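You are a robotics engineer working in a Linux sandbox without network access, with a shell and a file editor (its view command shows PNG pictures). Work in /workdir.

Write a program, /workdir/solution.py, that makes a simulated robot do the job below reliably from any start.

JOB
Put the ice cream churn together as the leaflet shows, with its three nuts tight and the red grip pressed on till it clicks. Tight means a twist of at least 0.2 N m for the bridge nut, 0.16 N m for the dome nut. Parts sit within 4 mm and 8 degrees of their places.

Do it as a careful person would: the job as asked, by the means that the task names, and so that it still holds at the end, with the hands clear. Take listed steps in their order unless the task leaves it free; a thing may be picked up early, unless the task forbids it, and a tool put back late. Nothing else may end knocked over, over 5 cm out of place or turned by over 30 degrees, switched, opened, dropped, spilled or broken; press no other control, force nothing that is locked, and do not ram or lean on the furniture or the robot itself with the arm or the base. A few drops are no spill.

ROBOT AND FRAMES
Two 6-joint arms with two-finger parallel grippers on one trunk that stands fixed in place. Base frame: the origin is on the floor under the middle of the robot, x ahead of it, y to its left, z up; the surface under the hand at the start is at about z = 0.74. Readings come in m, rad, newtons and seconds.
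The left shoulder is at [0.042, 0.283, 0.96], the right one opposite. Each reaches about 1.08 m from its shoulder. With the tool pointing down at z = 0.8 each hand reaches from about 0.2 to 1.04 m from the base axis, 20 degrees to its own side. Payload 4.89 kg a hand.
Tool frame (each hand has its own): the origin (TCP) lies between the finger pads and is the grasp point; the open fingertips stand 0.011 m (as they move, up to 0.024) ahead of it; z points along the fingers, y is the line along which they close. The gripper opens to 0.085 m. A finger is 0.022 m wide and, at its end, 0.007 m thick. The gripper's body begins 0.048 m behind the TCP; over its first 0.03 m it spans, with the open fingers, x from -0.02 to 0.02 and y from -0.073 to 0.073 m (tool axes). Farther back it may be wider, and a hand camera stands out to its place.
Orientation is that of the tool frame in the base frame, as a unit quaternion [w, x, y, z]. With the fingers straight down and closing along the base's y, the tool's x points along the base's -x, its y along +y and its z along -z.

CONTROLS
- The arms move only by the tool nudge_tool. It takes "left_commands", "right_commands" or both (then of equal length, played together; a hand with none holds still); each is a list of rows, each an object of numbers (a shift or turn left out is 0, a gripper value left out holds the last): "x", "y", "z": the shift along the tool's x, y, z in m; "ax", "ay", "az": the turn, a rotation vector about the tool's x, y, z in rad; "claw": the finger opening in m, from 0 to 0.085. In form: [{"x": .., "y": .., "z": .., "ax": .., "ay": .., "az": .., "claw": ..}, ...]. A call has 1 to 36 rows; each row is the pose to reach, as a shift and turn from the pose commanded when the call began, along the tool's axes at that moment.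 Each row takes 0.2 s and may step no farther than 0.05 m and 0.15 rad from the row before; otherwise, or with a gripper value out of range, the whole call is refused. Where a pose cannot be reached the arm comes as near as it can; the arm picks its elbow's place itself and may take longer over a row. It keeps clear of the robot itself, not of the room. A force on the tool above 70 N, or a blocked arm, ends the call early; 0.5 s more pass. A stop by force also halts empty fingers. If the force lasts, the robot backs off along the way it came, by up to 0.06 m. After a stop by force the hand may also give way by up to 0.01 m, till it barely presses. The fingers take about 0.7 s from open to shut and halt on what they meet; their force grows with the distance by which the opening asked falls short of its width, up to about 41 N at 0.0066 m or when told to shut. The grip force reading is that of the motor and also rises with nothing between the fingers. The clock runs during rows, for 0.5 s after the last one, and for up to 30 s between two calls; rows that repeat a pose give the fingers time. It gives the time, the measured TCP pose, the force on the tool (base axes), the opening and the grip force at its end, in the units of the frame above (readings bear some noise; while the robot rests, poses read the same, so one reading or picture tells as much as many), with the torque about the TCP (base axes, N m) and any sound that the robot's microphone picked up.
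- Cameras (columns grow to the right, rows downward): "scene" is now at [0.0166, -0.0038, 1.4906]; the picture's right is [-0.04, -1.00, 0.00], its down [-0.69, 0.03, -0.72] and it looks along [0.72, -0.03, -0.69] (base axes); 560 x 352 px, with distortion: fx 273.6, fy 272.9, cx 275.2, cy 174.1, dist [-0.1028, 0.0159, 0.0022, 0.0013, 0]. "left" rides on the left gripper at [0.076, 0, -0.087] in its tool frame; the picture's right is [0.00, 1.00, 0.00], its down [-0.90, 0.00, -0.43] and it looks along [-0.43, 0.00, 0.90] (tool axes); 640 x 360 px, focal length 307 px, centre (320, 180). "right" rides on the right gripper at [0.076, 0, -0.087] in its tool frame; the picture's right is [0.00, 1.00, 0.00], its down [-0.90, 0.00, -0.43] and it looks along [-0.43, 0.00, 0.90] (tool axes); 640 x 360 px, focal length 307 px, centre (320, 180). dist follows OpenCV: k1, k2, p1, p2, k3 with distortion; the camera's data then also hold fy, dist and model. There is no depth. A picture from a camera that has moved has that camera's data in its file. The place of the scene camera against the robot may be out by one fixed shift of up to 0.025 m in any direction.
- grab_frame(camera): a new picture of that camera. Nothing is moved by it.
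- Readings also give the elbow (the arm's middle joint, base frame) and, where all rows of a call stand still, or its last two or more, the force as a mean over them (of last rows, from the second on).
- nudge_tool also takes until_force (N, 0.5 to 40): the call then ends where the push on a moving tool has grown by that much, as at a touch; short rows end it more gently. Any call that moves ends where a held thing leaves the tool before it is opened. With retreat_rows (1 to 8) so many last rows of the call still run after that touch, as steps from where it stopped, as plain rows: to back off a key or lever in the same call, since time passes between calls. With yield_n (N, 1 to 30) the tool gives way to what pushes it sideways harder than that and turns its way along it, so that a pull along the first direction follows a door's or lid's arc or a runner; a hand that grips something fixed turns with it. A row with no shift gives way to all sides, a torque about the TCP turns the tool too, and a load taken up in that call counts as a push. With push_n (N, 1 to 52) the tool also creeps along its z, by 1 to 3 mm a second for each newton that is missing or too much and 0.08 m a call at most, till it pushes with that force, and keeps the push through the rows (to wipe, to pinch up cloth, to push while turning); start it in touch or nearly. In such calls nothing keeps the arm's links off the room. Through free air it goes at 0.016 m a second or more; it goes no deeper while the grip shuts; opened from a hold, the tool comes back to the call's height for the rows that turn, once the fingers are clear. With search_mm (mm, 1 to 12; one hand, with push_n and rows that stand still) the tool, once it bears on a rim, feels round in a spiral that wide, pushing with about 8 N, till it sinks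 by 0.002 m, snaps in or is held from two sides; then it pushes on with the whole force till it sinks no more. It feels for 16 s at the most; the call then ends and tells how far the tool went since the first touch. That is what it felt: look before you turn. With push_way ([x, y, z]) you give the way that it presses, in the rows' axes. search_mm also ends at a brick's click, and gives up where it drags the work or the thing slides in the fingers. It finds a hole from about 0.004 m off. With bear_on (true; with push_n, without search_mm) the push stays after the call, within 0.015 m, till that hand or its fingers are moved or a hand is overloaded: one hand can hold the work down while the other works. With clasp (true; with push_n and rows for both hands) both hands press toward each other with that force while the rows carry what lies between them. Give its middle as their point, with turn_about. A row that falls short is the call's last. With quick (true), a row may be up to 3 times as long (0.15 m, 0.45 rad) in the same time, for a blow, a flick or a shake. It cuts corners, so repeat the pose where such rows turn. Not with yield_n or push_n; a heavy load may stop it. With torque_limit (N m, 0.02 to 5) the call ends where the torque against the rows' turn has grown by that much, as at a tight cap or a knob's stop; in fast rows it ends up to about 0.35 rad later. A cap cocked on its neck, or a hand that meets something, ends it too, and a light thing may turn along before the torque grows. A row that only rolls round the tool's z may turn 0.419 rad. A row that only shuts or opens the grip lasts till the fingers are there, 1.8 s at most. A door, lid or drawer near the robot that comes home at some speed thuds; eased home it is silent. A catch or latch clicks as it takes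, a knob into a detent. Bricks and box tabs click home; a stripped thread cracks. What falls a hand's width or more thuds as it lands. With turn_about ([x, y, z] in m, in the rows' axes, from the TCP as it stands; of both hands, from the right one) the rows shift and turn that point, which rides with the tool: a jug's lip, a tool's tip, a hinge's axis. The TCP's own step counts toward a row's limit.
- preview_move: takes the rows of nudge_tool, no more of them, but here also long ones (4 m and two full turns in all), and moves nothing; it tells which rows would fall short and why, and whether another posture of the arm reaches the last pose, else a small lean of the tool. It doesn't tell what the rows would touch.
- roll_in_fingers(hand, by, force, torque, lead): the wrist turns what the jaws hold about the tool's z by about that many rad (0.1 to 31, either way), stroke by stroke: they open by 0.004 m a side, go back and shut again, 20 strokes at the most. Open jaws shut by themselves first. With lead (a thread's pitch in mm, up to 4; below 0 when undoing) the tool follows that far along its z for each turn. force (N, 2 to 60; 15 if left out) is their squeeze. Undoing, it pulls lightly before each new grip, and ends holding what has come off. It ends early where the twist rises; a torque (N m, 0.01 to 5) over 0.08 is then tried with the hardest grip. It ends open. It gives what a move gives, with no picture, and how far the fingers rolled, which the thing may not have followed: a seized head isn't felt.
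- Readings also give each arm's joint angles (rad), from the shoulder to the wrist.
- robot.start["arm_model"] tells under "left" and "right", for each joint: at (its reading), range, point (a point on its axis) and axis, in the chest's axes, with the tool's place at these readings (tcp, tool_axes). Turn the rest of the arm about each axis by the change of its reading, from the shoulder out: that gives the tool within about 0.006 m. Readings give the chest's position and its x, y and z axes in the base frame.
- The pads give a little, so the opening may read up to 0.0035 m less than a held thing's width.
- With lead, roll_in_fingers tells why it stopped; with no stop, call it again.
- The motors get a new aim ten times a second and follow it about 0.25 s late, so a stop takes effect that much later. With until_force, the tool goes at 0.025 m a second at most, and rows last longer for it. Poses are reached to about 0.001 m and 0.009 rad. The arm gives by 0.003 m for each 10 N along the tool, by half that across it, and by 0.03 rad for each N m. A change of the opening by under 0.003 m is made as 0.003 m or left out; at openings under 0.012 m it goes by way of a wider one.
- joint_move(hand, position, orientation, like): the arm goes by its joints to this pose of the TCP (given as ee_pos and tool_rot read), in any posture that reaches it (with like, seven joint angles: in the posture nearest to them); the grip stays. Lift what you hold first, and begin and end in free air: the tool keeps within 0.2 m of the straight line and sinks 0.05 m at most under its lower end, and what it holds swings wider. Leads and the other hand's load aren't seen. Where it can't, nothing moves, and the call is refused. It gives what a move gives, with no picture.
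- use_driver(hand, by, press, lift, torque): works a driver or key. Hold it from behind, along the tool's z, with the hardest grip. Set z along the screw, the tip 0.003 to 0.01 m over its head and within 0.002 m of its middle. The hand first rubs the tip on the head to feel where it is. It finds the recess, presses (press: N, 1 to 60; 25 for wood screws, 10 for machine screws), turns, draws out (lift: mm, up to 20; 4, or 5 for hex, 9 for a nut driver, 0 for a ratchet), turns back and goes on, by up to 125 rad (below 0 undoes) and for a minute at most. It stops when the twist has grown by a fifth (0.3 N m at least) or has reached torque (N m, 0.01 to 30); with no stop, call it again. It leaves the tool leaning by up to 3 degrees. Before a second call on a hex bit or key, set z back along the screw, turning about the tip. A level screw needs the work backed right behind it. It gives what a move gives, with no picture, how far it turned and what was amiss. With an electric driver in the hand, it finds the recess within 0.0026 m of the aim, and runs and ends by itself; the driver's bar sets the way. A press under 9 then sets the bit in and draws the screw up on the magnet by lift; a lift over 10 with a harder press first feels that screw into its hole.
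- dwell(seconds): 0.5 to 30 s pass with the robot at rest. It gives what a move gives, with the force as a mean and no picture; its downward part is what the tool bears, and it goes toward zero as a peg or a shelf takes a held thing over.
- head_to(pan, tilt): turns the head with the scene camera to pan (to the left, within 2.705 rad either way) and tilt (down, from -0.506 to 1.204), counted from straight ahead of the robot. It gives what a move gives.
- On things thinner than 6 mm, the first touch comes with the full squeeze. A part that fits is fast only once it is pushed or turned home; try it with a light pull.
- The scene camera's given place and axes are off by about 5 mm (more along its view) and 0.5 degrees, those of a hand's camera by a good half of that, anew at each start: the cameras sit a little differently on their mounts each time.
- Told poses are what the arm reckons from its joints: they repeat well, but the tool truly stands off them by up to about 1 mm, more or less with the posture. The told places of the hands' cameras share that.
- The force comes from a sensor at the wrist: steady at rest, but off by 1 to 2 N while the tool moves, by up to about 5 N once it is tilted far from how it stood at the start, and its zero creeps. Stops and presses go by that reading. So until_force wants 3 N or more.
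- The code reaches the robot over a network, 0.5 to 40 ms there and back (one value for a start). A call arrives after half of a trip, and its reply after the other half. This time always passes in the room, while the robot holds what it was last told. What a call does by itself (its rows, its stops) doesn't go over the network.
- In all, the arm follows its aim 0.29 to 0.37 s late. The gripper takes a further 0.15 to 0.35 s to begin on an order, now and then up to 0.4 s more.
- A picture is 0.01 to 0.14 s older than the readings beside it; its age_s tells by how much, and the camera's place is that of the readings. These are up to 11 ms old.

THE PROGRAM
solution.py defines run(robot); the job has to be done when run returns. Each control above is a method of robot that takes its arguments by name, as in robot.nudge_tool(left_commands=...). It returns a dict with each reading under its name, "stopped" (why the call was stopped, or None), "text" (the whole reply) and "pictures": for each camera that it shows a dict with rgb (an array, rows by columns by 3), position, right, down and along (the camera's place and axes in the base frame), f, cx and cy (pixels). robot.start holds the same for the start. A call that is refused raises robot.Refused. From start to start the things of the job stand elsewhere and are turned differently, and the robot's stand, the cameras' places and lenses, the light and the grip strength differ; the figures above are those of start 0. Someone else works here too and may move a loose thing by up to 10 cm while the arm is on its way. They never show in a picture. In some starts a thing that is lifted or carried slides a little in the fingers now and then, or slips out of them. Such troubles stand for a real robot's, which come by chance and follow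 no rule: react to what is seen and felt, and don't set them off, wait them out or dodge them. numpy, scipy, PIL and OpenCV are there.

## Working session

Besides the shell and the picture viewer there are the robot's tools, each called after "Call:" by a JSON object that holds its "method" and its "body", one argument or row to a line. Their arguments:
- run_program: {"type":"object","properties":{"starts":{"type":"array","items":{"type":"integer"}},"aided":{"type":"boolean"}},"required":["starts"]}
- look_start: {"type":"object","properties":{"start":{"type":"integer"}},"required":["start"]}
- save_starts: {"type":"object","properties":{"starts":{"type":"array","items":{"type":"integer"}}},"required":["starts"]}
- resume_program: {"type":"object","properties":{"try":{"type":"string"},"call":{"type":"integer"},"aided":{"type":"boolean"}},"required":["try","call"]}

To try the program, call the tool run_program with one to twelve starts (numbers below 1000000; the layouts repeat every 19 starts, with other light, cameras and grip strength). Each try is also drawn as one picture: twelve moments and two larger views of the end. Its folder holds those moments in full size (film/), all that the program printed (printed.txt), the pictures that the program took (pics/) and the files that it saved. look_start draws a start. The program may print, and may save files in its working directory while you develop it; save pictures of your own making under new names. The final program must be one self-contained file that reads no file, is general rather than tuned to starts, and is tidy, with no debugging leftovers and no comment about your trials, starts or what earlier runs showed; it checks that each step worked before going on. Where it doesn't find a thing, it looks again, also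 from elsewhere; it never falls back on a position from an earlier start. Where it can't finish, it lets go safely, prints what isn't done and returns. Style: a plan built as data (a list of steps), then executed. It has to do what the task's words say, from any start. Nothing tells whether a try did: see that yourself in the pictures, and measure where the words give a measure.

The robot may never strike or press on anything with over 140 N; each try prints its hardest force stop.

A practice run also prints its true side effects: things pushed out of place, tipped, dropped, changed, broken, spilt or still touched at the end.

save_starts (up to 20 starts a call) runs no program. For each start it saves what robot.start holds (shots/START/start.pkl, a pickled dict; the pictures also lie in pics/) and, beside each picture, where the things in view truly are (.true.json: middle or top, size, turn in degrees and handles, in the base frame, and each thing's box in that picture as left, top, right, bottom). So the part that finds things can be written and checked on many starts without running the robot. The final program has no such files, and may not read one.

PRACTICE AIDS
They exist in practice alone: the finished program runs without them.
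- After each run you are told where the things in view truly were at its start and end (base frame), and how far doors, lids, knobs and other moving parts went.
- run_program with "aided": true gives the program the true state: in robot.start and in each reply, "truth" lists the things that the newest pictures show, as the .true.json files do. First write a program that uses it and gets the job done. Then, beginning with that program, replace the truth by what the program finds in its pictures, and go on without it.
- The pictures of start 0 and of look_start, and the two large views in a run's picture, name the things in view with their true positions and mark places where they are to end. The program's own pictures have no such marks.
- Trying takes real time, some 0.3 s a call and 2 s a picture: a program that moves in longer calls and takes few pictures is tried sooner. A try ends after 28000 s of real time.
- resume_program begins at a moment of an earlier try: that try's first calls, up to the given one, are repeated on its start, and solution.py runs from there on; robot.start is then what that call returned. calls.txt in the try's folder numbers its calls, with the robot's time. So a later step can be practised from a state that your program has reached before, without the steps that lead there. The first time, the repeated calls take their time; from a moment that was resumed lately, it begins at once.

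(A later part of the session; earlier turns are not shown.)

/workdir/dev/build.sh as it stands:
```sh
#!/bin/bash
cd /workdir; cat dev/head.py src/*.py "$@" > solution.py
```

View /workdir/v/a.png

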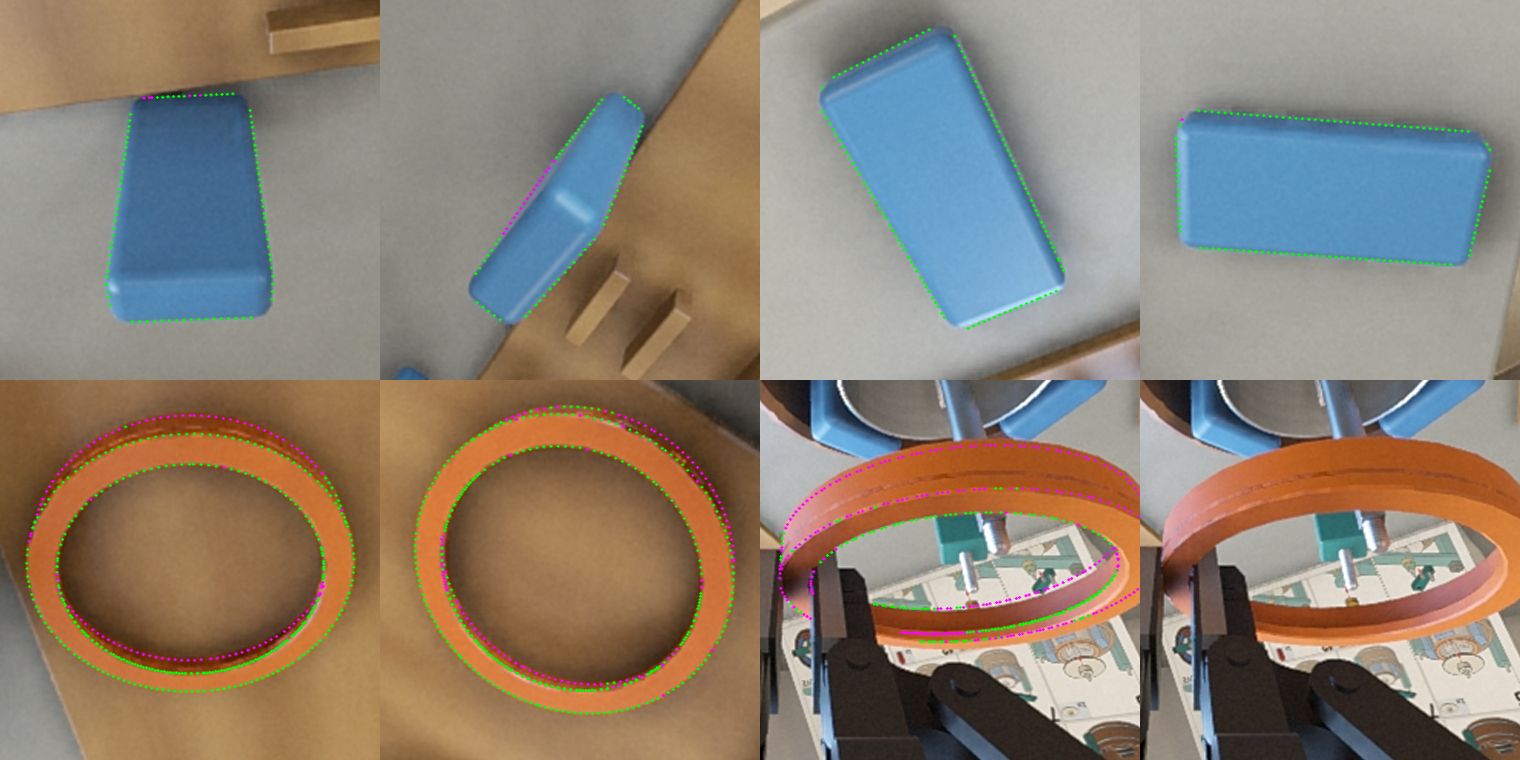

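```bash
cd /workdir && wc -l src/*.py dev/*.py && cat dev/go.sh dev/harness.py dev/rec.py
```

```text
    83 src/10_geometry.py
   195 src/20_solids.py
    69 src/25_parts.py
   122 src/30_arm.py
   281 src/40_vision.py
   298 src/50_world.py
   173 src/60_find.py
    38 src/70_survey.py
   130 src/75_look.py
   153 src/80_grasp.py
    37 src/82_tub.py
   226 src/85_work.py
    37 src/90_plan.py
    36 dev/base0.py
    43 dev/base1.py
    43 dev/collect.py
   113 dev/dims.py
    45 dev/dims2.py
    76 dev/dv.py
    32 dev/harness.py
     9 dev/head.py
    45 dev/kin.py
   192 dev/lib0.py
    40 dev/mock.py
    14 dev/mont.py
    41 dev/offline.py
    23 dev/rec.py
     2 dev/sub.py
    17 dev/t1.py
    13 dev/t2.py
  2626 total
#!/bin/bash
# go.sh [resume state file or -] [stop]
cd /workdir; python3 -c "
import json,sys,pickle
r=sys.argv[1] if len(sys.argv)>1 and sys.argv[1]!='-' else None
json.dump({'resume':r and '/workdir/'+r,'stop':int(sys.argv[2]) if len(sys.argv)>2 else None},open('dev/cfg.json','w'))
if r: print('call',pickle.load(open(r,'rb'))['call'])" "$@"
dev/build.sh dev/rec.py dev/harness.py; python3 -c "import runpy;runpy.run_path('solution.py')"; python3 -m pyflakes solution.py 2>/dev/null | head


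import os, json, traceback
np.set_printoptions(precision=4,suppress=True,linewidth=200)
REC=None
def log(*a):
    a=[np.round(x,1 if np.abs(x).max()>2 or len(x)==6 else 4) if isinstance(x,np.ndarray) else x.replace('the force on the tool changed by as much as was asked; the commanded pose now lies on the row\'s line, as far along as the tool got','F').replace(' hand)',')').replace('stopped in ','') if isinstance(x,str) else x for x in a]
    print('[%d]'%(REC.n if REC else 0),*a,flush=True)
def dump(w,name,index):
    pickle.dump(dict(index=index,call=REC.n,table=w.world.table,things=[(t.kind,t.T,t.margin,t.fitted) for t in w.world.things if t.kind!='unseen'],mounts=[h.mount for h in w.hands],replies=[{k:v for k,v in h.reply.items() if k not in('pictures','truth')} for h in w.hands],aims=[h.aim for h in w.hands]),open(name,'wb'))
def restore(w,f):
    d=pickle.load(open(f,'rb')); w.world.table=d['table']; REC.n=d['call']
    for k,T,m,ft in d['things']:
        t=Thing(k,T,m); t.fitted=ft; w.world.things.append(t)
    for h,m,a in zip(w.hands,d['mounts'],d['aims']): h.mount=m; h.aim=a
    return d['index']
def run(robot):
    global REC
    REC=robot=Rec(robot); t0=time.time(); w=Worker(robot); cfg=json.load(open('/workdir/dev/cfg.json'))
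    steps=[('survey',w.eyes.survey),('tub',w.draw_tub)]+[(s.kind,functools.partial(w.assemble,s)) for s in PLAN]
    i0=restore(w,cfg['resume']) if cfg.get('resume') else 0
    try:
        for i,(name,f) in list(enumerate(steps))[i0:cfg.get('stop')]:
            dump(w,'state%d.pkl'%i,i); robot.tag=name; print('== %d %s call %d t %.0f'%(i,name,REC.n,time.time()-t0),flush=True)
            for attempt in range(3):
                try: f(); break
                except Trouble as e:
                    log('TROUBLE',e)
                    if any(h.load for h in w.hands) or attempt==2: raise
        dump(w,'state%d.pkl'%(i+1),i+1); print('== end call',REC.n,time.time()-t0)
    except Exception: print(traceback.format_exc()[-900:])
    finally: robot.save(); print({k:(v[0],round(v[1])) for k,v in robot.times.items()},'cpu',round(time.process_time()))
import pickle, time
class Rec:
    """dev wrapper: records pictures"""
    def __init__(s,robot):
        s.r=robot; s.start=robot.start; s.Refused=robot.Refused; s.shots=[]; s.last=robot.start; s.tag=''; s.truth={}; s.n=0; s.note=None; s.times={}
        s.see(robot.start)
    def see(s,r):
        s.now=r.get('truth') or []
        for t in s.now:
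            if t['name'] not in('freezer pack','bridge nut'): s.truth[t['name']]=t
    def __getattr__(s,name):
        f=getattr(s.r,name)
        def call(**kw):
            t=time.time(); r=f(**kw); c=s.times.setdefault(name,[0,0]); c[0]+=1; c[1]+=time.time()-t; s.n+=(name!='preview_move')
            if name=='grab_frame':
                p=dict(r['pictures'][kw['camera']]); s.see(r)
                p.update(hand=kw['camera'],tag=s.tag,truth=r.get('truth'),call=s.n,note=s.note,state={k:v for k,v in s.last.items() if k not in('pictures','truth','text')})
                s.shots.append(p)
            elif name!='preview_move': s.last=r
            return r
        return call
    def save(s): pickle.dump(s.shots,open('shots.pkl','wb'))
NAMES={'churn tub':'tub','cream can':'can','freezer pack':'pack','churn dasher':'dasher','rim ring':'ring','churn lid':'lid','churn bridge':'bridge','brass bush':'bush','short spacer':'spacer','churn crank':'crank','bridge nut':'nut','dome nut':'dome','crank grip':'grip'}
```

```bash
cd /workdir && cat src/10_geometry.py src/20_solids.py src/25_parts.py
```

```text
# ----------------------------------------------------------------------------- poses

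X, Y, Z = np.eye(3)


def unit(v):
    v = np.asarray(v, float)
    return v / np.maximum(np.linalg.norm(v, axis=-1, keepdims=True), 1e-12)


def pose(p=(0, 0, 0), R=None):
    T = np.eye(4)
    T[:3, 3] = p
    if R is not None:
        T[:3, :3] = R
    return T


def shift(x=0.0, y=0.0, z=0.0):
    return pose((x, y, z))


def turn(axis, angle=1.0):
    return pose(R=Rotation.from_rotvec(np.asarray(axis, float) * angle).as_matrix())


def frame(p, z, x):
    """The pose at p whose z axis is z and whose x axis comes nearest to x."""
    z = unit(z)
    y = unit(np.cross(z, x))
    return pose(p, np.column_stack([np.cross(y, z), y, z]))


def inverse(T):
    return pose(-T[:3, :3].T @ T[:3, 3], T[:3, :3].T)


def carry(T, points):
    return np.asarray(points) @ T[:3, :3].T + T[:3, 3]


def moved(T, by):
    return pose(T[:3, 3] + by, T[:3, :3])


def rotvec(T):
    return Rotation.from_matrix(T[:3, :3]).as_rotvec()


def blend(A, B, share):
    R = A[:3, :3] @ turn(rotvec(inverse(A) @ B), share)[:3, :3]
    return pose(A[:3, 3] + share * (B[:3, 3] - A[:3, 3]), R)


def apart(A, B):
    """Distance and angle between two poses."""
    return np.linalg.norm(A[:3, 3] - B[:3, 3]), np.linalg.norm(rotvec(inverse(A) @ B))


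def angle_between(a, b):
    return float(np.arccos(np.clip(np.dot(unit(a), unit(b)), -1, 1)))


def lean(T):
    return angle_between(T[:3, 2], Z)


def heading(T):
    return float(np.arctan2(T[1, 0], T[0, 0]))


def wrap(angle, period=2 * np.pi):
    return (angle + period / 2) % period - period / 2


def level(angle):
    return np.array([np.cos(angle), np.sin(angle), 0.0])


def first(pair):
    return pair[0]


# ----------------------------------------------------------------------------- solids

MM = 1e-3
EDGE_STEP = 1.0 * MM
CREASE = np.cos(np.radians(38))


def circle(radius, x=0.0, y=0.0, corners=24):
    a = np.arange(corners) * 2 * np.pi / corners
    return np.column_stack([x + radius * np.cos(a), y + radius * np.sin(a)])


def rectangle(length, width, x=0.0, y=0.0):
    return np.array([(-1, -1), (1, -1), (1, 1), (-1, 1)]) * (length / 2, width / 2) + (x, y)


def rounded(length, width, radius):
    corner = circle(radius, length / 2 - radius, width / 2 - radius, 12)[:4]
    half = np.vstack([corner, corner[::-1] * (-1, 1)])
    return np.vstack([half, -half])


def outward(corners):
    along = unit(np.roll(corners, -1, 0) - corners)
    return np.column_stack([along[:, 1], -along[:, 0]])


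def polygon_distance(corners, normals, sides, points):
    """Signed distance of plane points from a polygon, taken from the given sides."""
    a, run = corners[sides], (np.roll(corners, -1, 0) - corners)[sides]
    rel = points[:, None] - a
    share = np.clip((rel * run).sum(-1) / (run * run).sum(-1), 0, 1)
    gap = np.linalg.norm(rel - share[..., None] * run, axis=-1)
    side = (rel * normals[sides]).sum(-1)
    nearest = np.argmin(gap - 1e-4 * np.abs(side), axis=1)
    rows = np.arange(len(points))
    return np.where(side[rows, nearest] < 0, -1, 1) * gap[rows, nearest]


class Solid:
    """A rigid piece. Each of its edges is (start, end, normal of one face, normal of the other)."""

    def __init__(self, edges, paint, at):
        self.paint = paint
        self.at = np.eye(4) if at is None else at
        self.back = inverse(self.at)
        samples = []
        for start, end, one, other in edges:
            count = max(1, round(np.linalg.norm(end - start) / EDGE_STEP))
            points = start + np.outer((np.arange(count) + 0.5) / count, end - start)
            samples.append(np.hstack([points, np.tile(np.r_[unit(end - start), one, other], (count, 1))]))
        self.samples = np.vstack(samples).reshape(-1, 4, 3) @ self.at[:3, :3].T
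        self.samples[:, 0] += self.at[:3, 3]
        self.centre = (self.samples[:, 0].min(0) + self.samples[:, 0].max(0)) / 2
        self.radius = np.linalg.norm(self.samples[:, 0] - self.centre, axis=1).max() + EDGE_STEP


class Round(Solid):
    """A turned piece, from its section: (radius, height) in mm, counter-clockwise."""

    def __init__(self, section, paint=None, at=None):
        self.corners = np.array(section, float) * MM
        self.normals = outward(self.corners)
        self.ends = np.roll(self.corners, -1, 0)
        self.sides = np.flatnonzero(self.corners[:, 0] + self.ends[:, 0] > 0)
        count = int(np.clip(np.sqrt(self.corners[:, 0].max() / MM) * 9, 24, 64))
        spokes = circle(1, corners=count)
        faces = unit(spokes + np.roll(spokes, -1, 0))

        def spun(pair, spoke):
            return np.array([*(pair[0] * spoke), pair[1]])

        edges = []
        for i, (corner, normal) in enumerate(zip(self.corners, self.normals)):
            if corner[0] > 0:
                edges += [(spun(corner, spokes[k - 1]), spun(corner, spokes[k]), spun(normal, faces[k - 1]),
                           spun(self.normals[i - 1], faces[k - 1])) for k in range(count)]
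            if i in self.sides and normal[0] > 0.2:
                edges += [(spun(corner, spokes[k]), spun(self.ends[i], spokes[k]), spun(normal, faces[k - 1]),
                           spun(normal, faces[k])) for k in range(count)]
        super().__init__(edges, paint, at)

    def distance(self, points):
        p = carry(self.back, points)
        flat = np.column_stack([np.hypot(p[:, 0], p[:, 1]), p[:, 2]])
        return polygon_distance(self.corners, self.normals, self.sides, flat)

    def depth(self, eye, rays):
        o, d = carry(self.back, eye), rays @ self.back[:3, :3].T
        start, run, n = self.corners[self.sides], (self.ends - self.corners)[self.sides], self.normals[self.sides]
        k = (n * start).sum(1) - n[:, 1] * o[2]
        dz = d[:, 2:] * n[:, 1]
        a = (d[:, :2] ** 2).sum(1)[:, None] * n[:, 0] ** 2 - dz ** 2
        b = (d[:, :2] @ o[:2])[:, None] * n[:, 0] ** 2 + k * dz
        c = (o[:2] @ o[:2]) * n[:, 0] ** 2 - k ** 2
        best = np.full(len(d), np.inf)
        with np.errstate(invalid="ignore", divide="ignore"):
            root = np.sqrt(b * b - a * c + 1e-15)
            for t in ((-b - root) / a, (-b + root) / a):
                dr = np.hypot(o[0] + t * d[:, :1], o[1] + t * d[:, 1:2]) - start[:, 0]
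                dh = o[2] + t * d[:, 2:] - start[:, 1]
                share = (dr * run[:, 0] + dh * run[:, 1]) / (run * run).sum(1)
                on = (t > 0) & (share >= 0) & (share <= 1) & (np.abs(dr * n[:, 0] + dh * n[:, 1]) < 1e-4)
                best = np.minimum(best, np.where(on, t, np.inf).min(1))
        return best


class Block(Solid):
    """A convex outline (mm, counter-clockwise) drawn out from one height to another, with through holes."""

    def __init__(self, outline, low, high, paint=None, at=None, holes=(), end_edges=True):
        self.corners = np.array(outline, float) * MM
        self.normals = outward(self.corners)
        self.low, self.high = low * MM, high * MM
        edges = []
        for k, loop in enumerate([self.corners] + [np.array(hole)[::-1] * MM for hole in holes]):
            walls = np.column_stack([outward(loop), np.zeros(len(loop))])
            for i in range(len(loop)):
                for height, face in ((self.low, -Z), (self.high, Z)) * end_edges:
                    edges.append((np.r_[loop[i - 1], height], np.r_[loop[i], height], face, walls[i - 1]))
                if k == 0:
                    edges.append((np.r_[loop[i], self.low], np.r_[loop[i], self.high], walls[i - 1], walls[i]))
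        super().__init__(edges, paint, at)

    def distance(self, points):
        p = carry(self.back, points)
        side = polygon_distance(self.corners, self.normals, slice(None), p[:, :2])
        end = np.maximum(self.low - p[:, 2], p[:, 2] - self.high)
        return np.hypot(np.maximum(side, 0), np.maximum(end, 0)) + np.minimum(np.maximum(side, end), 0)

    def depth(self, eye, rays):
        o, d = carry(self.back, eye), rays @ self.back[:3, :3].T
        room = np.r_[((self.corners - o[:2]) * self.normals).sum(1), self.high - o[2], o[2] - self.low]
        rate = np.column_stack([d[:, :2] @ self.normals.T, d[:, 2], -d[:, 2]])
        t = room / np.where(np.abs(rate) < 1e-9, 1e-9, rate)
        enter = np.where(rate < -1e-9, t, -np.inf).max(1)
        leave = np.where(rate < -1e-9, np.inf, t).min(1)
        return np.where((enter < leave) & (enter > 0), enter, np.inf)


def rod(radius, low, high, paint=None, at=None):
    return Round([(0, low), (radius, low), (radius, high), (0, high)], paint, at)


def depth_of(solids, eye, rays):
    """How far each ray runs from the eye till it meets one of the solids."""
    best = np.full(len(rays), np.inf)
    for solid in solids:
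        to = solid.centre - eye
        near = np.flatnonzero(to @ to - (rays @ to) ** 2 < solid.radius ** 2)
        if len(near):
            best[near] = np.minimum(best[near], solid.depth(eye, rays[near]))
    return best


class Shape:
    """Solids that move as one. Those given as bulk hide and hinder, but their edges are not looked for."""

    def __init__(self, solids, bulk=()):
        self.solids = list(solids) + list(bulk)
        self.samples = np.vstack([s.samples for s in solids])
        self.paints = np.concatenate([np.full(len(s.samples), s.paint or "", "U8") for s in solids])
        self.sharp = (self.samples[:, 2] * self.samples[:, 3]).sum(1) < CREASE
        self.points = np.vstack([s.samples[:, 0] for s in self.solids])
        self.centre = (self.points.min(0) + self.points.max(0)) / 2
        self.radius = np.linalg.norm(self.points - self.centre, axis=1).max()
        cells = np.round(self.points / max(2.5 * MM, self.radius / 9)).astype(int)
        self.skin = self.points[np.unique(cells, axis=0, return_index=True)[1]]

    def distance(self, points, within=0.03):
        """Signed distance of points from the shape; exact where it is less than `within`."""
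        best = np.full(len(points), within)
        for solid in self.solids:
            near = np.flatnonzero(((points - solid.centre) ** 2).sum(1) < (solid.radius + within) ** 2)
            if len(near):
                best[near] = np.minimum(best[near], solid.distance(points[near]))
        return best

    def edges(self, eye, spacing):
        """Edge points seen from the eye: place, direction, way out of the shape, paint, whether on its outline."""
        to_eye = eye - self.samples[:, 0]
        front = (self.samples[:, 2:] * to_eye[:, None]).sum(-1) > 0
        rim = front[:, 0] != front[:, 1]
        rows = np.flatnonzero(rim | (self.sharp & front[:, 0]))
        seen_length = np.linalg.norm(np.cross(self.samples[rows, 1], unit(to_eye[rows])), axis=1) * EDGE_STEP
        rows = rows[np.diff(np.floor(np.cumsum(seen_length) / spacing), prepend=0) > 0]
        points, along = self.samples[rows, 0], self.samples[rows, 1]
        out = unit(self.samples[rows, 2] + self.samples[rows, 3])
        probe = points + 0.6 * MM * out - eye
        reach = np.linalg.norm(probe, axis=1)
        met = depth_of(self.solids, eye, probe / reach[:, None])
        keep = met > reach
        return points[keep], along[keep], out[keep], self.paints[rows][keep], (rim[rows] & np.isinf(met))[keep]


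# ----------------------------------------------------------------------------- the churn's parts (mm; z up as fitted)

TABLE, BOARD = 0.74, 0.748
TABLE_WIDTH, TABLE_DEPTH, LEAFLET_SLOPE = 1.2, 0.85, np.radians(64)
POST_SPAN, POST_TOP, TUB_FLOOR, POCKET_RADIUS, CRANK_THROW = 103, 140, 14, 61, 55


def pocket_place(k, height=0.0):
    return turn(Z, np.pi / 4 + k * np.pi / 2) @ shift(0, POCKET_RADIUS * MM, height * MM)


def tub_shape():
    solids = [Round([(0, 0), (89, 0), (92, 85), (81.8, 85), (79, TUB_FLOOR), (0, TUB_FLOOR)])]
    for x in (-POST_SPAN, POST_SPAN):
        solids += [Block(rectangle(22.8, 23.2, x), 25, POST_TOP, "green"), rod(2.7, POST_TOP, 161, at=shift(x * MM))]
    solids += [Block(rectangle(52, 26), TUB_FLOOR, 36, at=pocket_place(k), holes=[rectangle(47, 21)]) for k in range(4)]
    solids += [Round([(43, TUB_FLOOR), (46.6, TUB_FLOOR), (46.6, 17), (43, 17)])]
    return Shape(solids)


def dasher_shape():
    upright = [turn(Z, a) @ turn(X, np.pi / 2) for a in (0, np.pi / 2)]
    paddles = [Block(rectangle(*size), -2, 2, "white", at) for at in upright
               for size in ((72, 10, 0, 20.5), (72, 10, 0, 78), (9, 47.5, 31.5, 49.25), (9, 47.5, -31.5, 49.25))]
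    return Shape(paddles + [rod(5, 0, 157), Block(rectangle(7, 7), 157, 167.5), rod(2.3, 167.5, 177)])


def crank_shape():
    side = [(-65.2, -5), (-63.5, -8.5), (-60, -10), (7, -12.6), (11.2, -11), (12.9, -7.5)]
    plate = Block(side + [(x, -y) for x, y in side[::-1]], 0, 11.6, "green", holes=[rectangle(7.8, 7.8)])
    return Shape([plate, rod(3.2, 11.6, 33, at=shift(-CRANK_THROW * MM))])


def pack_shape(long=44, thin=18, high=95, radius=3):
    sizes, blocks = np.array([long, thin, high]), []
    for axes in (np.roll(np.eye(3), k, 1) for k in range(3)):
        a, b, c = sizes @ axes
        blocks.append(Block(rounded(a, b, radius), radius - c / 2, c / 2 - radius, "blue", pose((0, 0, high / 2 * MM), axes),
                            end_edges=False))
    return Shape(blocks)


SHAPES = {
    "leaflet": Shape([Block(rectangle(6, 420), 0, 2, "white")],
                     [Block(rectangle(316, 440, 158), -3, 0, at=turn(Y, -LEAFLET_SLOPE))]),
    "board": Shape([Block(rectangle(320, 290), 0, 8)]),
    "racks": Shape([Block(rectangle(6, 40, x, y), 8, 24) for x in (44, 72, 114, 142) for y in (27, 115)]
                   + [Block(rectangle(40, 8, -128, y), 8, 16) for y in (-65, 65)]),
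    "holders": Shape([Round([(5.5, 8), (12, 8), (12, 22), (5.5, 22)], at=shift(0.108, 0.1)),
                      rod(4.5, 8, 18, at=shift(-0.015, 0.1))]),
    "tub": tub_shape(),
    "can": Shape([Round([(0, 0), (41.9, 0), (41.9, 100), (40.1, 100), (40.1, 4), (10.5, 4), (10.5, 13), (5.4, 13),
                         (5.4, 4), (0, 4)])]),
    "pack": pack_shape(),
    "dasher": dasher_shape(),
    "ring": Shape([Round([(42.8, 0), (46.8, 0), (46.8, 12.2), (38.5, 12.2), (38.5, 8.8), (42.8, 8.8)], "orange")]),
    "lid": Shape([Round([(5.5, 0), (37, 0), (37, 5), (45, 5), (45, 9), (13.8, 9), (13.8, 24.5), (5.5, 24.5)], "white")]),
    "bridge": Shape([Block(rectangle(233.6, 33.7), 0, 9.8, "green",
                           holes=[circle(8.4), circle(3.8, POST_SPAN), circle(3.8, -POST_SPAN)])]),
    "nut": Shape([Round([(3.1, 0), (7, 0), (7, 7), (13.6, 7), (13.6, 17.8), (3.1, 17.8)], "dark")]),
    "bush": Shape([Round([(5.5, 0), (7.7, 0), (7.7, 8), (12.7, 8), (12.7, 20), (5.5, 20)], "brass")]),
    "spacer": Shape([Round([(5.4, 0), (10.5, 0), (10.5, 10.8), (5.4, 10.8)], "green")]),
    "crank": crank_shape(),
    "dome": Shape([Round([(3, 0), (11.7, 0), (11.7, 9.5), (11.4, 9.5), (10.2, 14), (6.3, 18), (0, 19.8), (0, 10), (3, 10)],
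                         "brass")]),
    "grip": Shape([Round([(3.8, 0), (10.9, 0), (10.9, 18), (11.8, 33.7), (9, 39.6), (0, 39.6), (0, 24), (3.8, 24)], "red")]),
}
```

```bash
cd /workdir && cat src/30_arm.py src/40_vision.py
```

```text
# ----------------------------------------------------------------------------- the robot's own body

SIDE = {"left": 1, "right": -1}
UPPER_ARM, FOREARM, WRIST_SIDE, WRIST_OUT, HAND_LENGTH = 0.425, 0.392, 0.134, 0.1, 0.242
JOINT_LOW = np.array([-2.9, -1.6, 0.25, -1.1, 0.22, -3.0])
JOINT_HIGH = np.array([2.9, 1.9, 2.75, 4.7, 2.9, 3.0])
WIDE_OPEN = 0.085


def shoulder(side):
    return np.array([0.06, 0.42 * SIDE[side], 0.96])


def joints_for(side, tools):
    """Joint angles (elbow up) for tool poses; NaN where a pose is out of reach."""
    s, tools = SIDE[side], np.asarray(tools)
    x, z = tools[..., :3, 0], tools[..., :3, 2]
    c = tools[..., :3, 3] - HAND_LENGTH * z - shoulder(side)
    with np.errstate(invalid="ignore"):
        pan = np.arctan2(c[..., 1], c[..., 0]) + s * np.arcsin(WRIST_SIDE / np.hypot(c[..., 0], c[..., 1]))
        out = np.stack([np.cos(pan), np.sin(pan), 0 * pan], -1)
        across = np.cross(Z, out)
        link = unit(np.cross(z, across))
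        w = c - WRIST_OUT * link
        r, h = (w * out).sum(-1), w[..., 2]
        elbow = np.arccos((r * r + h * h - UPPER_ARM ** 2 - FOREARM ** 2) / (2 * UPPER_ARM * FOREARM))
        lift = np.arctan2(r, h) - np.arctan2(FOREARM * np.sin(elbow), UPPER_ARM + FOREARM * np.cos(elbow))
        pitch = lift + elbow - np.arctan2(-link[..., 2], (link * out).sum(-1))
        yaw = np.arccos(np.clip(-s * (z * across).sum(-1), -1, 1))
        roll = -s * np.arctan2((np.cross(x, link) * z).sum(-1), -(x * link).sum(-1))
        q = np.stack([-s * pan, lift, elbow, wrap(pitch - 1.8) + 1.8, yaw, roll], -1)
        within = ((q >= JOINT_LOW) & (q <= JOINT_HIGH)).all(-1)
    return np.where(within[..., None], q, np.nan)


def arm_chain(side, q):
    """Shoulder, elbow and wrist points of an arm, its inward direction and its tool pose."""
    s, out = SIDE[side], level(-SIDE[side] * q[0])
    inward = -s * np.cross(Z, out)
    elbow = shoulder(side) + UPPER_ARM * (np.sin(q[1]) * out + np.cos(q[1]) * Z)
    wrist1 = elbow + FOREARM * (np.sin(q[1] + q[2]) * out + np.cos(q[1] + q[2]) * Z)
    wrist2 = wrist1 + WRIST_SIDE * inward
    pitch = q[1] + q[2] - q[3]
    link = np.cos(pitch) * out - np.sin(pitch) * Z
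    wrist3 = wrist2 + WRIST_OUT * link
    z = np.cos(q[4]) * inward - np.sin(q[4]) * (np.cos(pitch) * Z + np.sin(pitch) * out)
    tool = frame(wrist3 + HAND_LENGTH * z, z, -link) @ turn(Z, -s * q[5])
    return [shoulder(side), elbow, wrist1, wrist2, wrist3], inward, tool


def reachable(side, tools):
    return np.isfinite(joints_for(side, tools)).all(-1)


def tip_ahead(opening):
    """How far the fingertips stand ahead of the tool's origin: they swing forward as they shut."""
    swing = 0.0376 - (WIDE_OPEN - opening) / 2
    return np.sqrt(0.0571 ** 2 - swing ** 2) - 0.0322


def beads(start, end, radius, step):
    count = max(2, int(np.ceil(np.linalg.norm(np.subtract(end, start)) / step - 1e-6)) + 1)
    return np.column_stack([np.linspace(start, end, count), np.full(count, radius)])


def lattice(xs, ys, zs, radius):
    return np.array([(x, y, z, radius) for x in xs for y in ys for z in zs], float)


def finger_joints(opening):
    """Pad face and tip, and the (y, z) of a finger's two lower pivots and its outer knuckle, in mm."""
    face, tip = opening / 2 / MM, tip_ahead(opening) / MM
    swing = np.radians(30 - 37 * opening / WIDE_OPEN)
    knuckle = (30.6 + 31 * np.cos(swing), -83 + 38 * np.sin(swing))
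    return face, tip, (face + 7.5, tip - 46.5), (face + 25, tip - 51), knuckle


@functools.cache
def gripper_balls(opening_mm):
    """Balls (x, y, z, radius) that cover the gripper, with a little room round all but the fingers."""
    face, tip, inner, outer, knuckle = finger_joints(opening_mm * MM)
    finger = [lattice(np.linspace(-10, 10, 5), (face + 1, face + 6), tip - np.array([1, 5, 10, 17, 24, 31, 37]), 1),
              lattice((-6, 0, 6), [face + 11], tip - np.array([8, 14, 21, 28, 35]), 2)]
    for x in (-8, 8):
        finger += [beads((x, *inner), (x, *outer), 7.5, 9), beads((x, *outer), (x, *knuckle), 9, 10)]
    finger += [beads((x, *inner), (x, 12.7, -79), 7.5, 9) for x in (-12, 0, 12)]
    finger = np.vstack(finger)
    body = [lattice((-9, 0, 9), (-15, -5, 5, 15), [-56], 8), lattice([0], (-24, 0, 24), [-82], 24),
            lattice((-24, 0, 24), (-16, 16), [-118], 19), beads((0, 0, -140), (0, 0, -200), 44, 20),
            lattice([-45], (-8, 8), (-94, -112), 17), lattice([81], (-4, 4), [-100], 22), lattice([55], [0], [-115], 14)]
    return np.vstack([finger, finger * (1, -1, 1, 1)] + body) * MM


@functools.cache
def finger_shape(opening_mm):
    """The fingers as far as they show in the hand's own camera; only the pads' edges are looked for."""
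    face, tip, inner, outer, knuckle = finger_joints(opening_mm * MM)
    corner = circle(3, corners=12)[:4]
    outline = [(-11, tip - 37.5), (11, tip - 37.5), *(corner + (8, tip - 3)), *(corner[::-1] * (-1, 1) + (-8, tip - 3))]
    pads, links = [], []
    for at in (np.eye(4), turn(Z, np.pi)):
        pads += [Block(outline, face + a, face + b, at=at @ turn(X, np.pi / 2)) for a, b in ((0, 1.5), (1.5, 6.6))]
        links.append(Block(rectangle(13, 6, 0, face + 10), tip - 45, tip - 5, at=at))
        for a, b, width in ((inner, outer, 28), (outer, knuckle, 28), (inner, (12.7, -79), 39)):
            start, run = np.array([0, *a]), np.array([0, *b]) - (0, *a)
            links.append(Block(rectangle(width, 13), -6, np.linalg.norm(run) + 6, at=at @ frame(start * MM, run, X)))
    return Shape(pads, links)


def arm_balls(side, q):
    """Balls that cover an arm from its elbow to its flange, with room to spare."""
    (_, elbow, wrist1, wrist2, wrist3), inward, tool = arm_chain(side, q)
    link, z = unit(wrist3 - wrist2), tool[:3, 2]
    return np.vstack([beads(elbow, elbow + 0.14 * inward, 0.07, 0.07), beads(elbow, wrist1, 0.052, 0.05),
                      beads(wrist1, wrist2, 0.06, 0.045), beads(wrist2 - 0.03 * link, wrist3, 0.058, 0.04),
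                      beads(wrist3 - 0.03 * z, wrist3 + 0.02 * z, 0.056, 0.03)])


def placed(T, balls):
    return np.column_stack([carry(T, balls[:, :3]), balls[:, 3]])


# ----------------------------------------------------------------------------- pictures

EDGE_CONTRAST = 9.0
NOMINAL_MOUNT = pose((0.0764, 0, -0.0864), [[0, -0.90266, -0.43036], [1, 0, 0], [0, -0.43036, 0.90266]])


def ramp(value, zero, one):
    return np.clip((value - zero) / (one - zero), 0, 1)


# Each paint is told by how warm (red less blue), how tinted (green less the two) and how light a pixel is.
PAINTS = {
    "grey": lambda warm, tint, light: ramp(np.abs(warm), 0.27, 0.13) * ramp(light, 0.22, 0.35),
    "white": lambda warm, tint, light: ramp(np.abs(warm - 0.06), 0.27, 0.17) * ramp(light, 0.62, 0.8),
    "green": lambda warm, tint, light: ramp(tint - 0.1 * warm, 0.05, 0.11) * ramp(warm, 0.2, 0.05),
    "blue": lambda warm, tint, light: ramp(warm, -0.15, -0.35) * ramp(tint, 0.13, 0.08),
    "orange": lambda warm, tint, light: ramp(0.12 * warm - tint, 0.06, 0.11) * ramp(tint, -0.23, -0.17) * ramp(warm, 0.1, 0.25),
    "red": lambda warm, tint, light: ramp(tint + 0.12 * np.maximum(warm, 0), -0.06, -0.12),
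    "brass": lambda warm, tint, light: np.maximum(ramp(tint, 0.04, 0.1), ramp(warm + tint, 0.56, 0.68)) * ramp(warm, -0.05, 0.05),
    "dark": lambda warm, tint, light: ramp(light + 0.9 * warm, 0.52, 0.36) * ramp(np.abs(tint), 0.13, 0.08),
}


def nudged(T, step):
    """The pose T shifted by step[:3] and turned about its own origin by step[3:], in the outer axes."""
    return pose(T[:3, 3] + step[:3], turn(step[3:])[:3, :3] @ T[:3, :3])


def step_between(A, B):
    return np.r_[B[:3, 3] - A[:3, 3], rotvec(B @ inverse(A))]


def grain_of(image):
    """The run of an image's edges: at each pixel the doubled angle of its slope, as a vector of length 0 to 1."""
    across, down = (cv2.Sobel(image, cv2.CV_32F, *order, scale=1 / 8) for order in ((1, 0), (0, 1)))
    xx, yy, xy = ((a * b).sum(-1) for a, b in ((across, across), (down, down), (across, down)))
    return np.dstack([xx - yy, 2 * xy]) / (xx + yy + EDGE_CONTRAST ** 2)[..., None]


def doubled(normals):
    return np.stack([normals[..., 0] ** 2 - normals[..., 1] ** 2, 2 * normals[..., 0] * normals[..., 1]], -1)


class Shot:
    """A picture with its camera's place. That of a hand's camera follows from the tool pose and the mount."""

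    def __init__(self, picture, hand=None, opening=WIDE_OPEN):
        self.hand, self.opening, self.load = hand, opening, None
        self.rgb = np.ascontiguousarray(np.asarray(picture["rgb"])[..., :3])
        self.focal, self.middle = picture["f"], np.array([picture["cx"], picture["cy"]]) - 0.5
        if "dist" in picture:
            lens, pinhole = (np.array([[self.focal, 0, self.middle[0]], [0, fy, self.middle[1]], [0, 0, 1]])
                             for fy in (picture["fy"], self.focal))
            self.rgb = cv2.undistort(self.rgb, lens, np.array(picture["dist"], float), None, pinhole)
        self.smooth = cv2.GaussianBlur(self.rgb.astype(np.float32), (0, 0), 0.7)
        axes = Rotation.from_matrix(np.column_stack([picture[k] for k in ("right", "down", "along")]))
        self.tool = pose(picture["position"], axes.as_matrix()) @ inverse(NOMINAL_MOUNT)
        self.masks, self.grains = {}, {}

    @property
    def camera(self):
        return self.tool @ (self.hand.mount if self.hand else NOMINAL_MOUNT)

    def pixels(self, points):
        q = carry(inverse(self.camera), points)
        return q[..., :2] / np.maximum(q[..., 2:], 1e-3) * self.focal + self.middle

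    def rays(self, pixels):
        flat = (np.asarray(pixels, float) - self.middle) / self.focal
        return unit(np.concatenate([flat, np.ones_like(flat[..., :1])], -1)) @ self.camera[:3, :3].T

    def on_level(self, pixels, height):
        eye, rays = self.camera[:3, 3], self.rays(pixels)
        return eye + rays * ((height - eye[2]) / np.minimum(rays[..., 2:], -1e-3))

    def plan(self, image, points):
        """One of this picture's images at a grid of points in space; zero where the picture doesn't show them."""
        pixels = self.pixels(points)
        shown = self.inside(pixels) * sample(self.clear_view(), pixels)
        values = sample(image, np.clip(pixels, -1, 2000))
        return values * (shown if values.ndim == 2 else shown[..., None]).astype(np.float32)

    def clear_view(self):
        """One where the picture shows the room, zero where it shows the fingers."""
        if "clear" not in self.masks:
            self.masks["clear"] = np.ones(self.rgb.shape[:2], np.float32)
            for shape, T in self.fingers():
                self.masks["clear"] -= cv2.dilate(self.cover(shape, T), np.ones((7, 7)))
        return self.masks["clear"]

    def cover(self, shape, T):
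        """The part of the picture that a shape covers, taking each of its solids as convex."""
        covered = np.zeros(self.rgb.shape[:2], np.float32)
        for solid in shape.solids:
            pixels = np.clip(self.pixels(carry(T, solid.samples[::3, 0])), -3000, 3000)
            cv2.fillConvexPoly(covered, cv2.convexHull(np.round(pixels * 8).astype(np.int32)), 1, shift=3)
        return covered

    def mask(self, paint):
        if paint not in self.masks:
            red, green, blue = np.moveaxis(self.smooth, -1, 0)
            light = np.maximum(np.maximum(red, green), blue)
            warm, tint = (red - blue) / (light + 20), (green - (red + blue) / 2) / (light + 20)
            self.masks[paint] = PAINTS[paint](warm, tint, light / 255).astype(np.float32)
        return self.masks[paint]

    def grain(self, blur):
        if blur not in self.grains:
            self.grains[blur] = cv2.GaussianBlur(grain_of(self.smooth), (0, 0), blur).astype(np.float16)
        return self.grains[blur].astype(np.float32)

    def fingers(self):
        return [(finger_shape(round(self.opening / MM)), self.tool)] if self.hand else []

    def inside(self, pixels, border=3):
        height, width = self.rgb.shape[:2]
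        return ((pixels >= border) & (pixels <= (width - 1 - border, height - 1 - border))).all(-1)

    def faces(self, shape, T):
        """Whether any of a shape may be in the picture."""
        depth = carry(inverse(self.camera), carry(T, shape.centre))[2]
        return depth > 0.02 and self.inside(self.pixels(carry(T, shape.centre)), -1.3 * shape.radius / depth * self.focal)

    def hidden(self, points, things):
        """Which points lie behind one of the things."""
        eye = self.camera[:3, 3]
        reach = np.linalg.norm(points - eye, axis=1)
        rays = (points - eye) / reach[:, None]
        met = np.full(len(points), np.inf)
        for shape, T in things:
            to = carry(T, shape.centre) - eye
            if len(rays) and to @ to - (rays @ to).max() ** 2 < shape.radius ** 2:
                met = np.minimum(met, depth_of(shape.solids, carry(inverse(T), eye), rays @ T[:3, :3]))
        return met < reach - 1.5 * MM


def sample(image, pixels):
    """An image's values at an (n, m, 2) array of pixel places."""
    pixels = np.asarray(pixels, np.float32)
    return cv2.remap(image, pixels[..., 0], pixels[..., 1], cv2.INTER_LINEAR, borderMode=cv2.BORDER_REPLICATE)


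class Match:
    """A shape's visible edge points in one picture, each with the picture's edges that lie near it."""

    def __init__(self, shot, shape, T, reach, others=(), spacing=3.0, strictness=0.75):
        self.shot = shot
        eye = carry(inverse(T), shot.camera[:3, 3])
        scale = np.linalg.norm(eye - shape.centre) / shot.focal
        points, along, out, paints, outline = shape.edges(eye, max(spacing * scale, shape.radius / 40))
        self.total = max(len(points), 1)
        world = carry(T, points)
        pixels = shot.pixels(world)
        keep = np.flatnonzero(shot.inside(pixels))
        keep = keep[~shot.hidden(world[keep], others)]
        self.points, self.pixels, paints, outline = points[keep], pixels[keep], paints[keep], outline[keep]
        self.outline = outline
        if not len(keep):
            return
        tangent = unit(shot.pixels(carry(T, self.points + MM * along[keep])) - self.pixels)
        self.normals = tangent[:, ::-1] * (1, -1)
        away = shot.pixels(carry(T, self.points + MM * out[keep])) - self.pixels
        self.normals *= np.where((self.normals * away).sum(1) < 0, -1, 1)[:, None]

        steps = np.arange(-np.ceil(reach) - 2.5, np.ceil(reach) + 2.6, 0.5)
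        line = self.pixels[:, None] + steps[:, None] * self.normals[:, None]
        one, other = (sample(shot.smooth, line + sign * tangent[:, None]) for sign in (-1, 1))
        colour = (one + other + sample(shot.smooth, line)) / 3
        rise = np.linalg.norm(colour[:, 2:] - colour[:, :-2], axis=-1)
        slant = np.linalg.norm(one - other, axis=-1)[:, 1:-1] / 2
        before, here, after = rise[:, 3:-5], rise[:, 4:-4], rise[:, 5:-3]
        peak = (here >= before) & (here > after)
        bend = np.minimum(before - 2 * here + after, -1e-6)
        self.offsets = steps[5:-5] + np.where(peak, 0.25 * (before - after) / bend, 0)
        straight = here ** 2 / (here ** 2 + 4 * slant[:, 4:-4] ** 2 + 1e-6)
        self.quality = peak * straight * here ** 2 / (here ** 2 + EDGE_CONTRAST ** 2)
        for paint in set(paints) - {""}:
            rows = paints == paint
            cover = sample(shot.mask(paint), line[rows])
            inner, outer = cover[:, 1:-9], cover[:, 9:-1]
            fits = np.where(outline[rows, None], inner * (1 - 0.7 * outer), 0.8 * np.maximum(inner, outer))
            self.quality[rows] *= 1 - strictness * (1 - fits)

    def __len__(self):
        return len(self.points)

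    def misses(self, T, sigma):
        """For each point, how far its likeliest edge lies from it at pose T, and how sure that edge is."""
        now = ((self.shot.pixels(carry(T, self.points)) - self.pixels) * self.normals).sum(1)
        gaps = self.offsets - now[:, None]
        weights = self.quality * np.exp(-0.5 * (gaps / sigma) ** 2)
        best = weights.argmax(1)[:, None]
        return np.take_along_axis(gaps, best, 1)[:, 0], np.take_along_axis(weights, best, 1)[:, 0]

    def equations(self, T, sigma):
        """Weighted rows for a step of the shape, the same for a step of the camera's mount, and their targets."""
        gaps, weights = self.misses(T, sigma)
        world, camera = carry(T, self.points), self.shot.camera
        q = carry(inverse(camera), world)
        pull = np.column_stack([self.normals, -(self.normals * q[:, :2]).sum(1) / q[:, 2]]) * self.shot.focal / q[:, 2:]
        pull = pull @ camera[:3, :3].T
        weights = np.sqrt(weights * min(1.0, 40 / len(self)))[:, None] / (0.35 + 0.15 * sigma)
        by_shape = np.hstack([pull, np.cross(world - T[:3, 3], pull)])
        axes = self.shot.tool[:3, :3]
        by_mount = -np.hstack([pull @ axes, np.cross(world - camera[:3, 3], pull) @ axes])
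        return by_shape * weights, by_mount * weights, gaps * weights[:, 0]

    def scan(self, poses, blur):
        """For each of many poses near the one matched, how well the picture's edges run along the shape's."""
        world = self.points @ poses[:, :3, :3].transpose(0, 2, 1) + poses[:, None, :3, 3]
        return (sample(self.shot.grain(blur), self.shot.pixels(world)) * doubled(self.normals)).sum((1, 2))


def stiffness(shifts, turns, axes=np.eye(3)):
    """The information matrix of a pose known to these spreads along and about the given axes."""
    both = np.kron(np.eye(2), axes)
    return both @ np.diag(np.r_[np.broadcast_to(shifts, 3), np.broadcast_to(turns, 3)] ** -2.0) @ both.T


def matches_for(shape, T, shots, reach, others=(), strictness=0.75):
    matches = [Match(s, shape, T, reach, [*others, *s.fingers(), *filter(None, [s.load])], strictness=strictness) for s in shots if s.faces(shape, T)]
    return [m for m in matches if len(m) > 5]


def fit(shape, T, shots, prior, others=(), reaches=(8, 4, 2), anchor=None):
    """Move a pose till the shape's edges lie on the pictures' edges. Returns the pose and the last matches."""
    anchor = T if anchor is None else anchor
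    for reach in reaches:
        matches = matches_for(shape, T, shots, reach, others, 0.75 if reach > 1.9 else 0.3)
        for sigma in np.geomspace(reach * 0.8, reach * 0.4, 5):
            H, g = prior.copy(), prior @ step_between(T, anchor)
            for match in matches:
                rows, _, targets = match.equations(T, sigma)
                H, g = H + rows.T @ rows, g + rows.T @ targets
            T = nudged(T, np.linalg.solve(H, g))
    return T, matches


def agreement(matches, T, slack=1.0):
    """The share of the edge points that lie on a fitting edge of the pictures."""
    return float(sum(m.misses(T, slack)[1].sum() for m in matches) / (sum(len(m) for m in matches) + 15))


def centre_mount(hand, shots):
    """Shift a hand's camera till its picture of the finger pads matches."""
    for span, blur in ((13, 2.0), (3, 0.7)):
        along = np.linspace(-span, span, 13) * MM
        shifts = np.array([shift(x, y, z) for x in along for y in along for z in along])
        score = sum(Match(s, s.fingers()[0][0], s.tool, 1, spacing=4).scan(s.tool @ shifts, blur) for s in shots)
        hand.mount = moved(hand.mount, -shifts[score.argmax(), :3, 3])


def calibrate(hand, shots, landmarks):
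    """Fit how a camera sits on its hand, from the finger pads and from level things at known heights."""
    poses = [T for _, T in landmarks]
    size = 6 * (len(poses) + 1)
    for reach in (5, 3, 2, 1.5):
        pads = [Match(s, s.fingers()[0][0], s.tool, min(reach, 3)) for s in shots if s.opening > 0.08]
        seen = [matches_for(shape, T, shots, reach) for (shape, _), T in zip(landmarks, poses)]
        for sigma in np.geomspace(reach * 0.7, reach * 0.4, 4):
            H, g = np.zeros((size, size)), np.zeros(size)
            H[:6, :6] = stiffness(0.004, 0.006)
            g[:6] = H[:6, :6] @ step_between(hand.mount, NOMINAL_MOUNT)
            for match in pads:
                _, rows, targets = match.equations(match.shot.tool, min(sigma, 1.2))
                H[:6, :6] += rows.T @ rows
                g[:6] += rows.T @ targets
            for i, (matches, T) in enumerate(zip(seen, poses)):
                own, prior = np.arange(6) + 6 * (i + 1), stiffness((0.01, 0.01, 0.0004), (0.0005, 0.0005, 0.05))
                H[np.ix_(own, own)] += prior
                g[own] += prior @ step_between(T, landmarks[i][1])
                for match in matches:
                    by_shape, by_mount, targets = match.equations(T, sigma)
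                    rows, both = np.hstack([by_mount, by_shape]), np.r_[:6, own]
                    H[np.ix_(both, both)] += rows.T @ rows
                    g[both] += rows.T @ targets
            steps = np.linalg.solve(H, g).reshape(-1, 6)
            hand.mount = nudged(hand.mount, steps[0])
            poses = [nudged(T, step) for T, step in zip(poses, steps[1:])]
```

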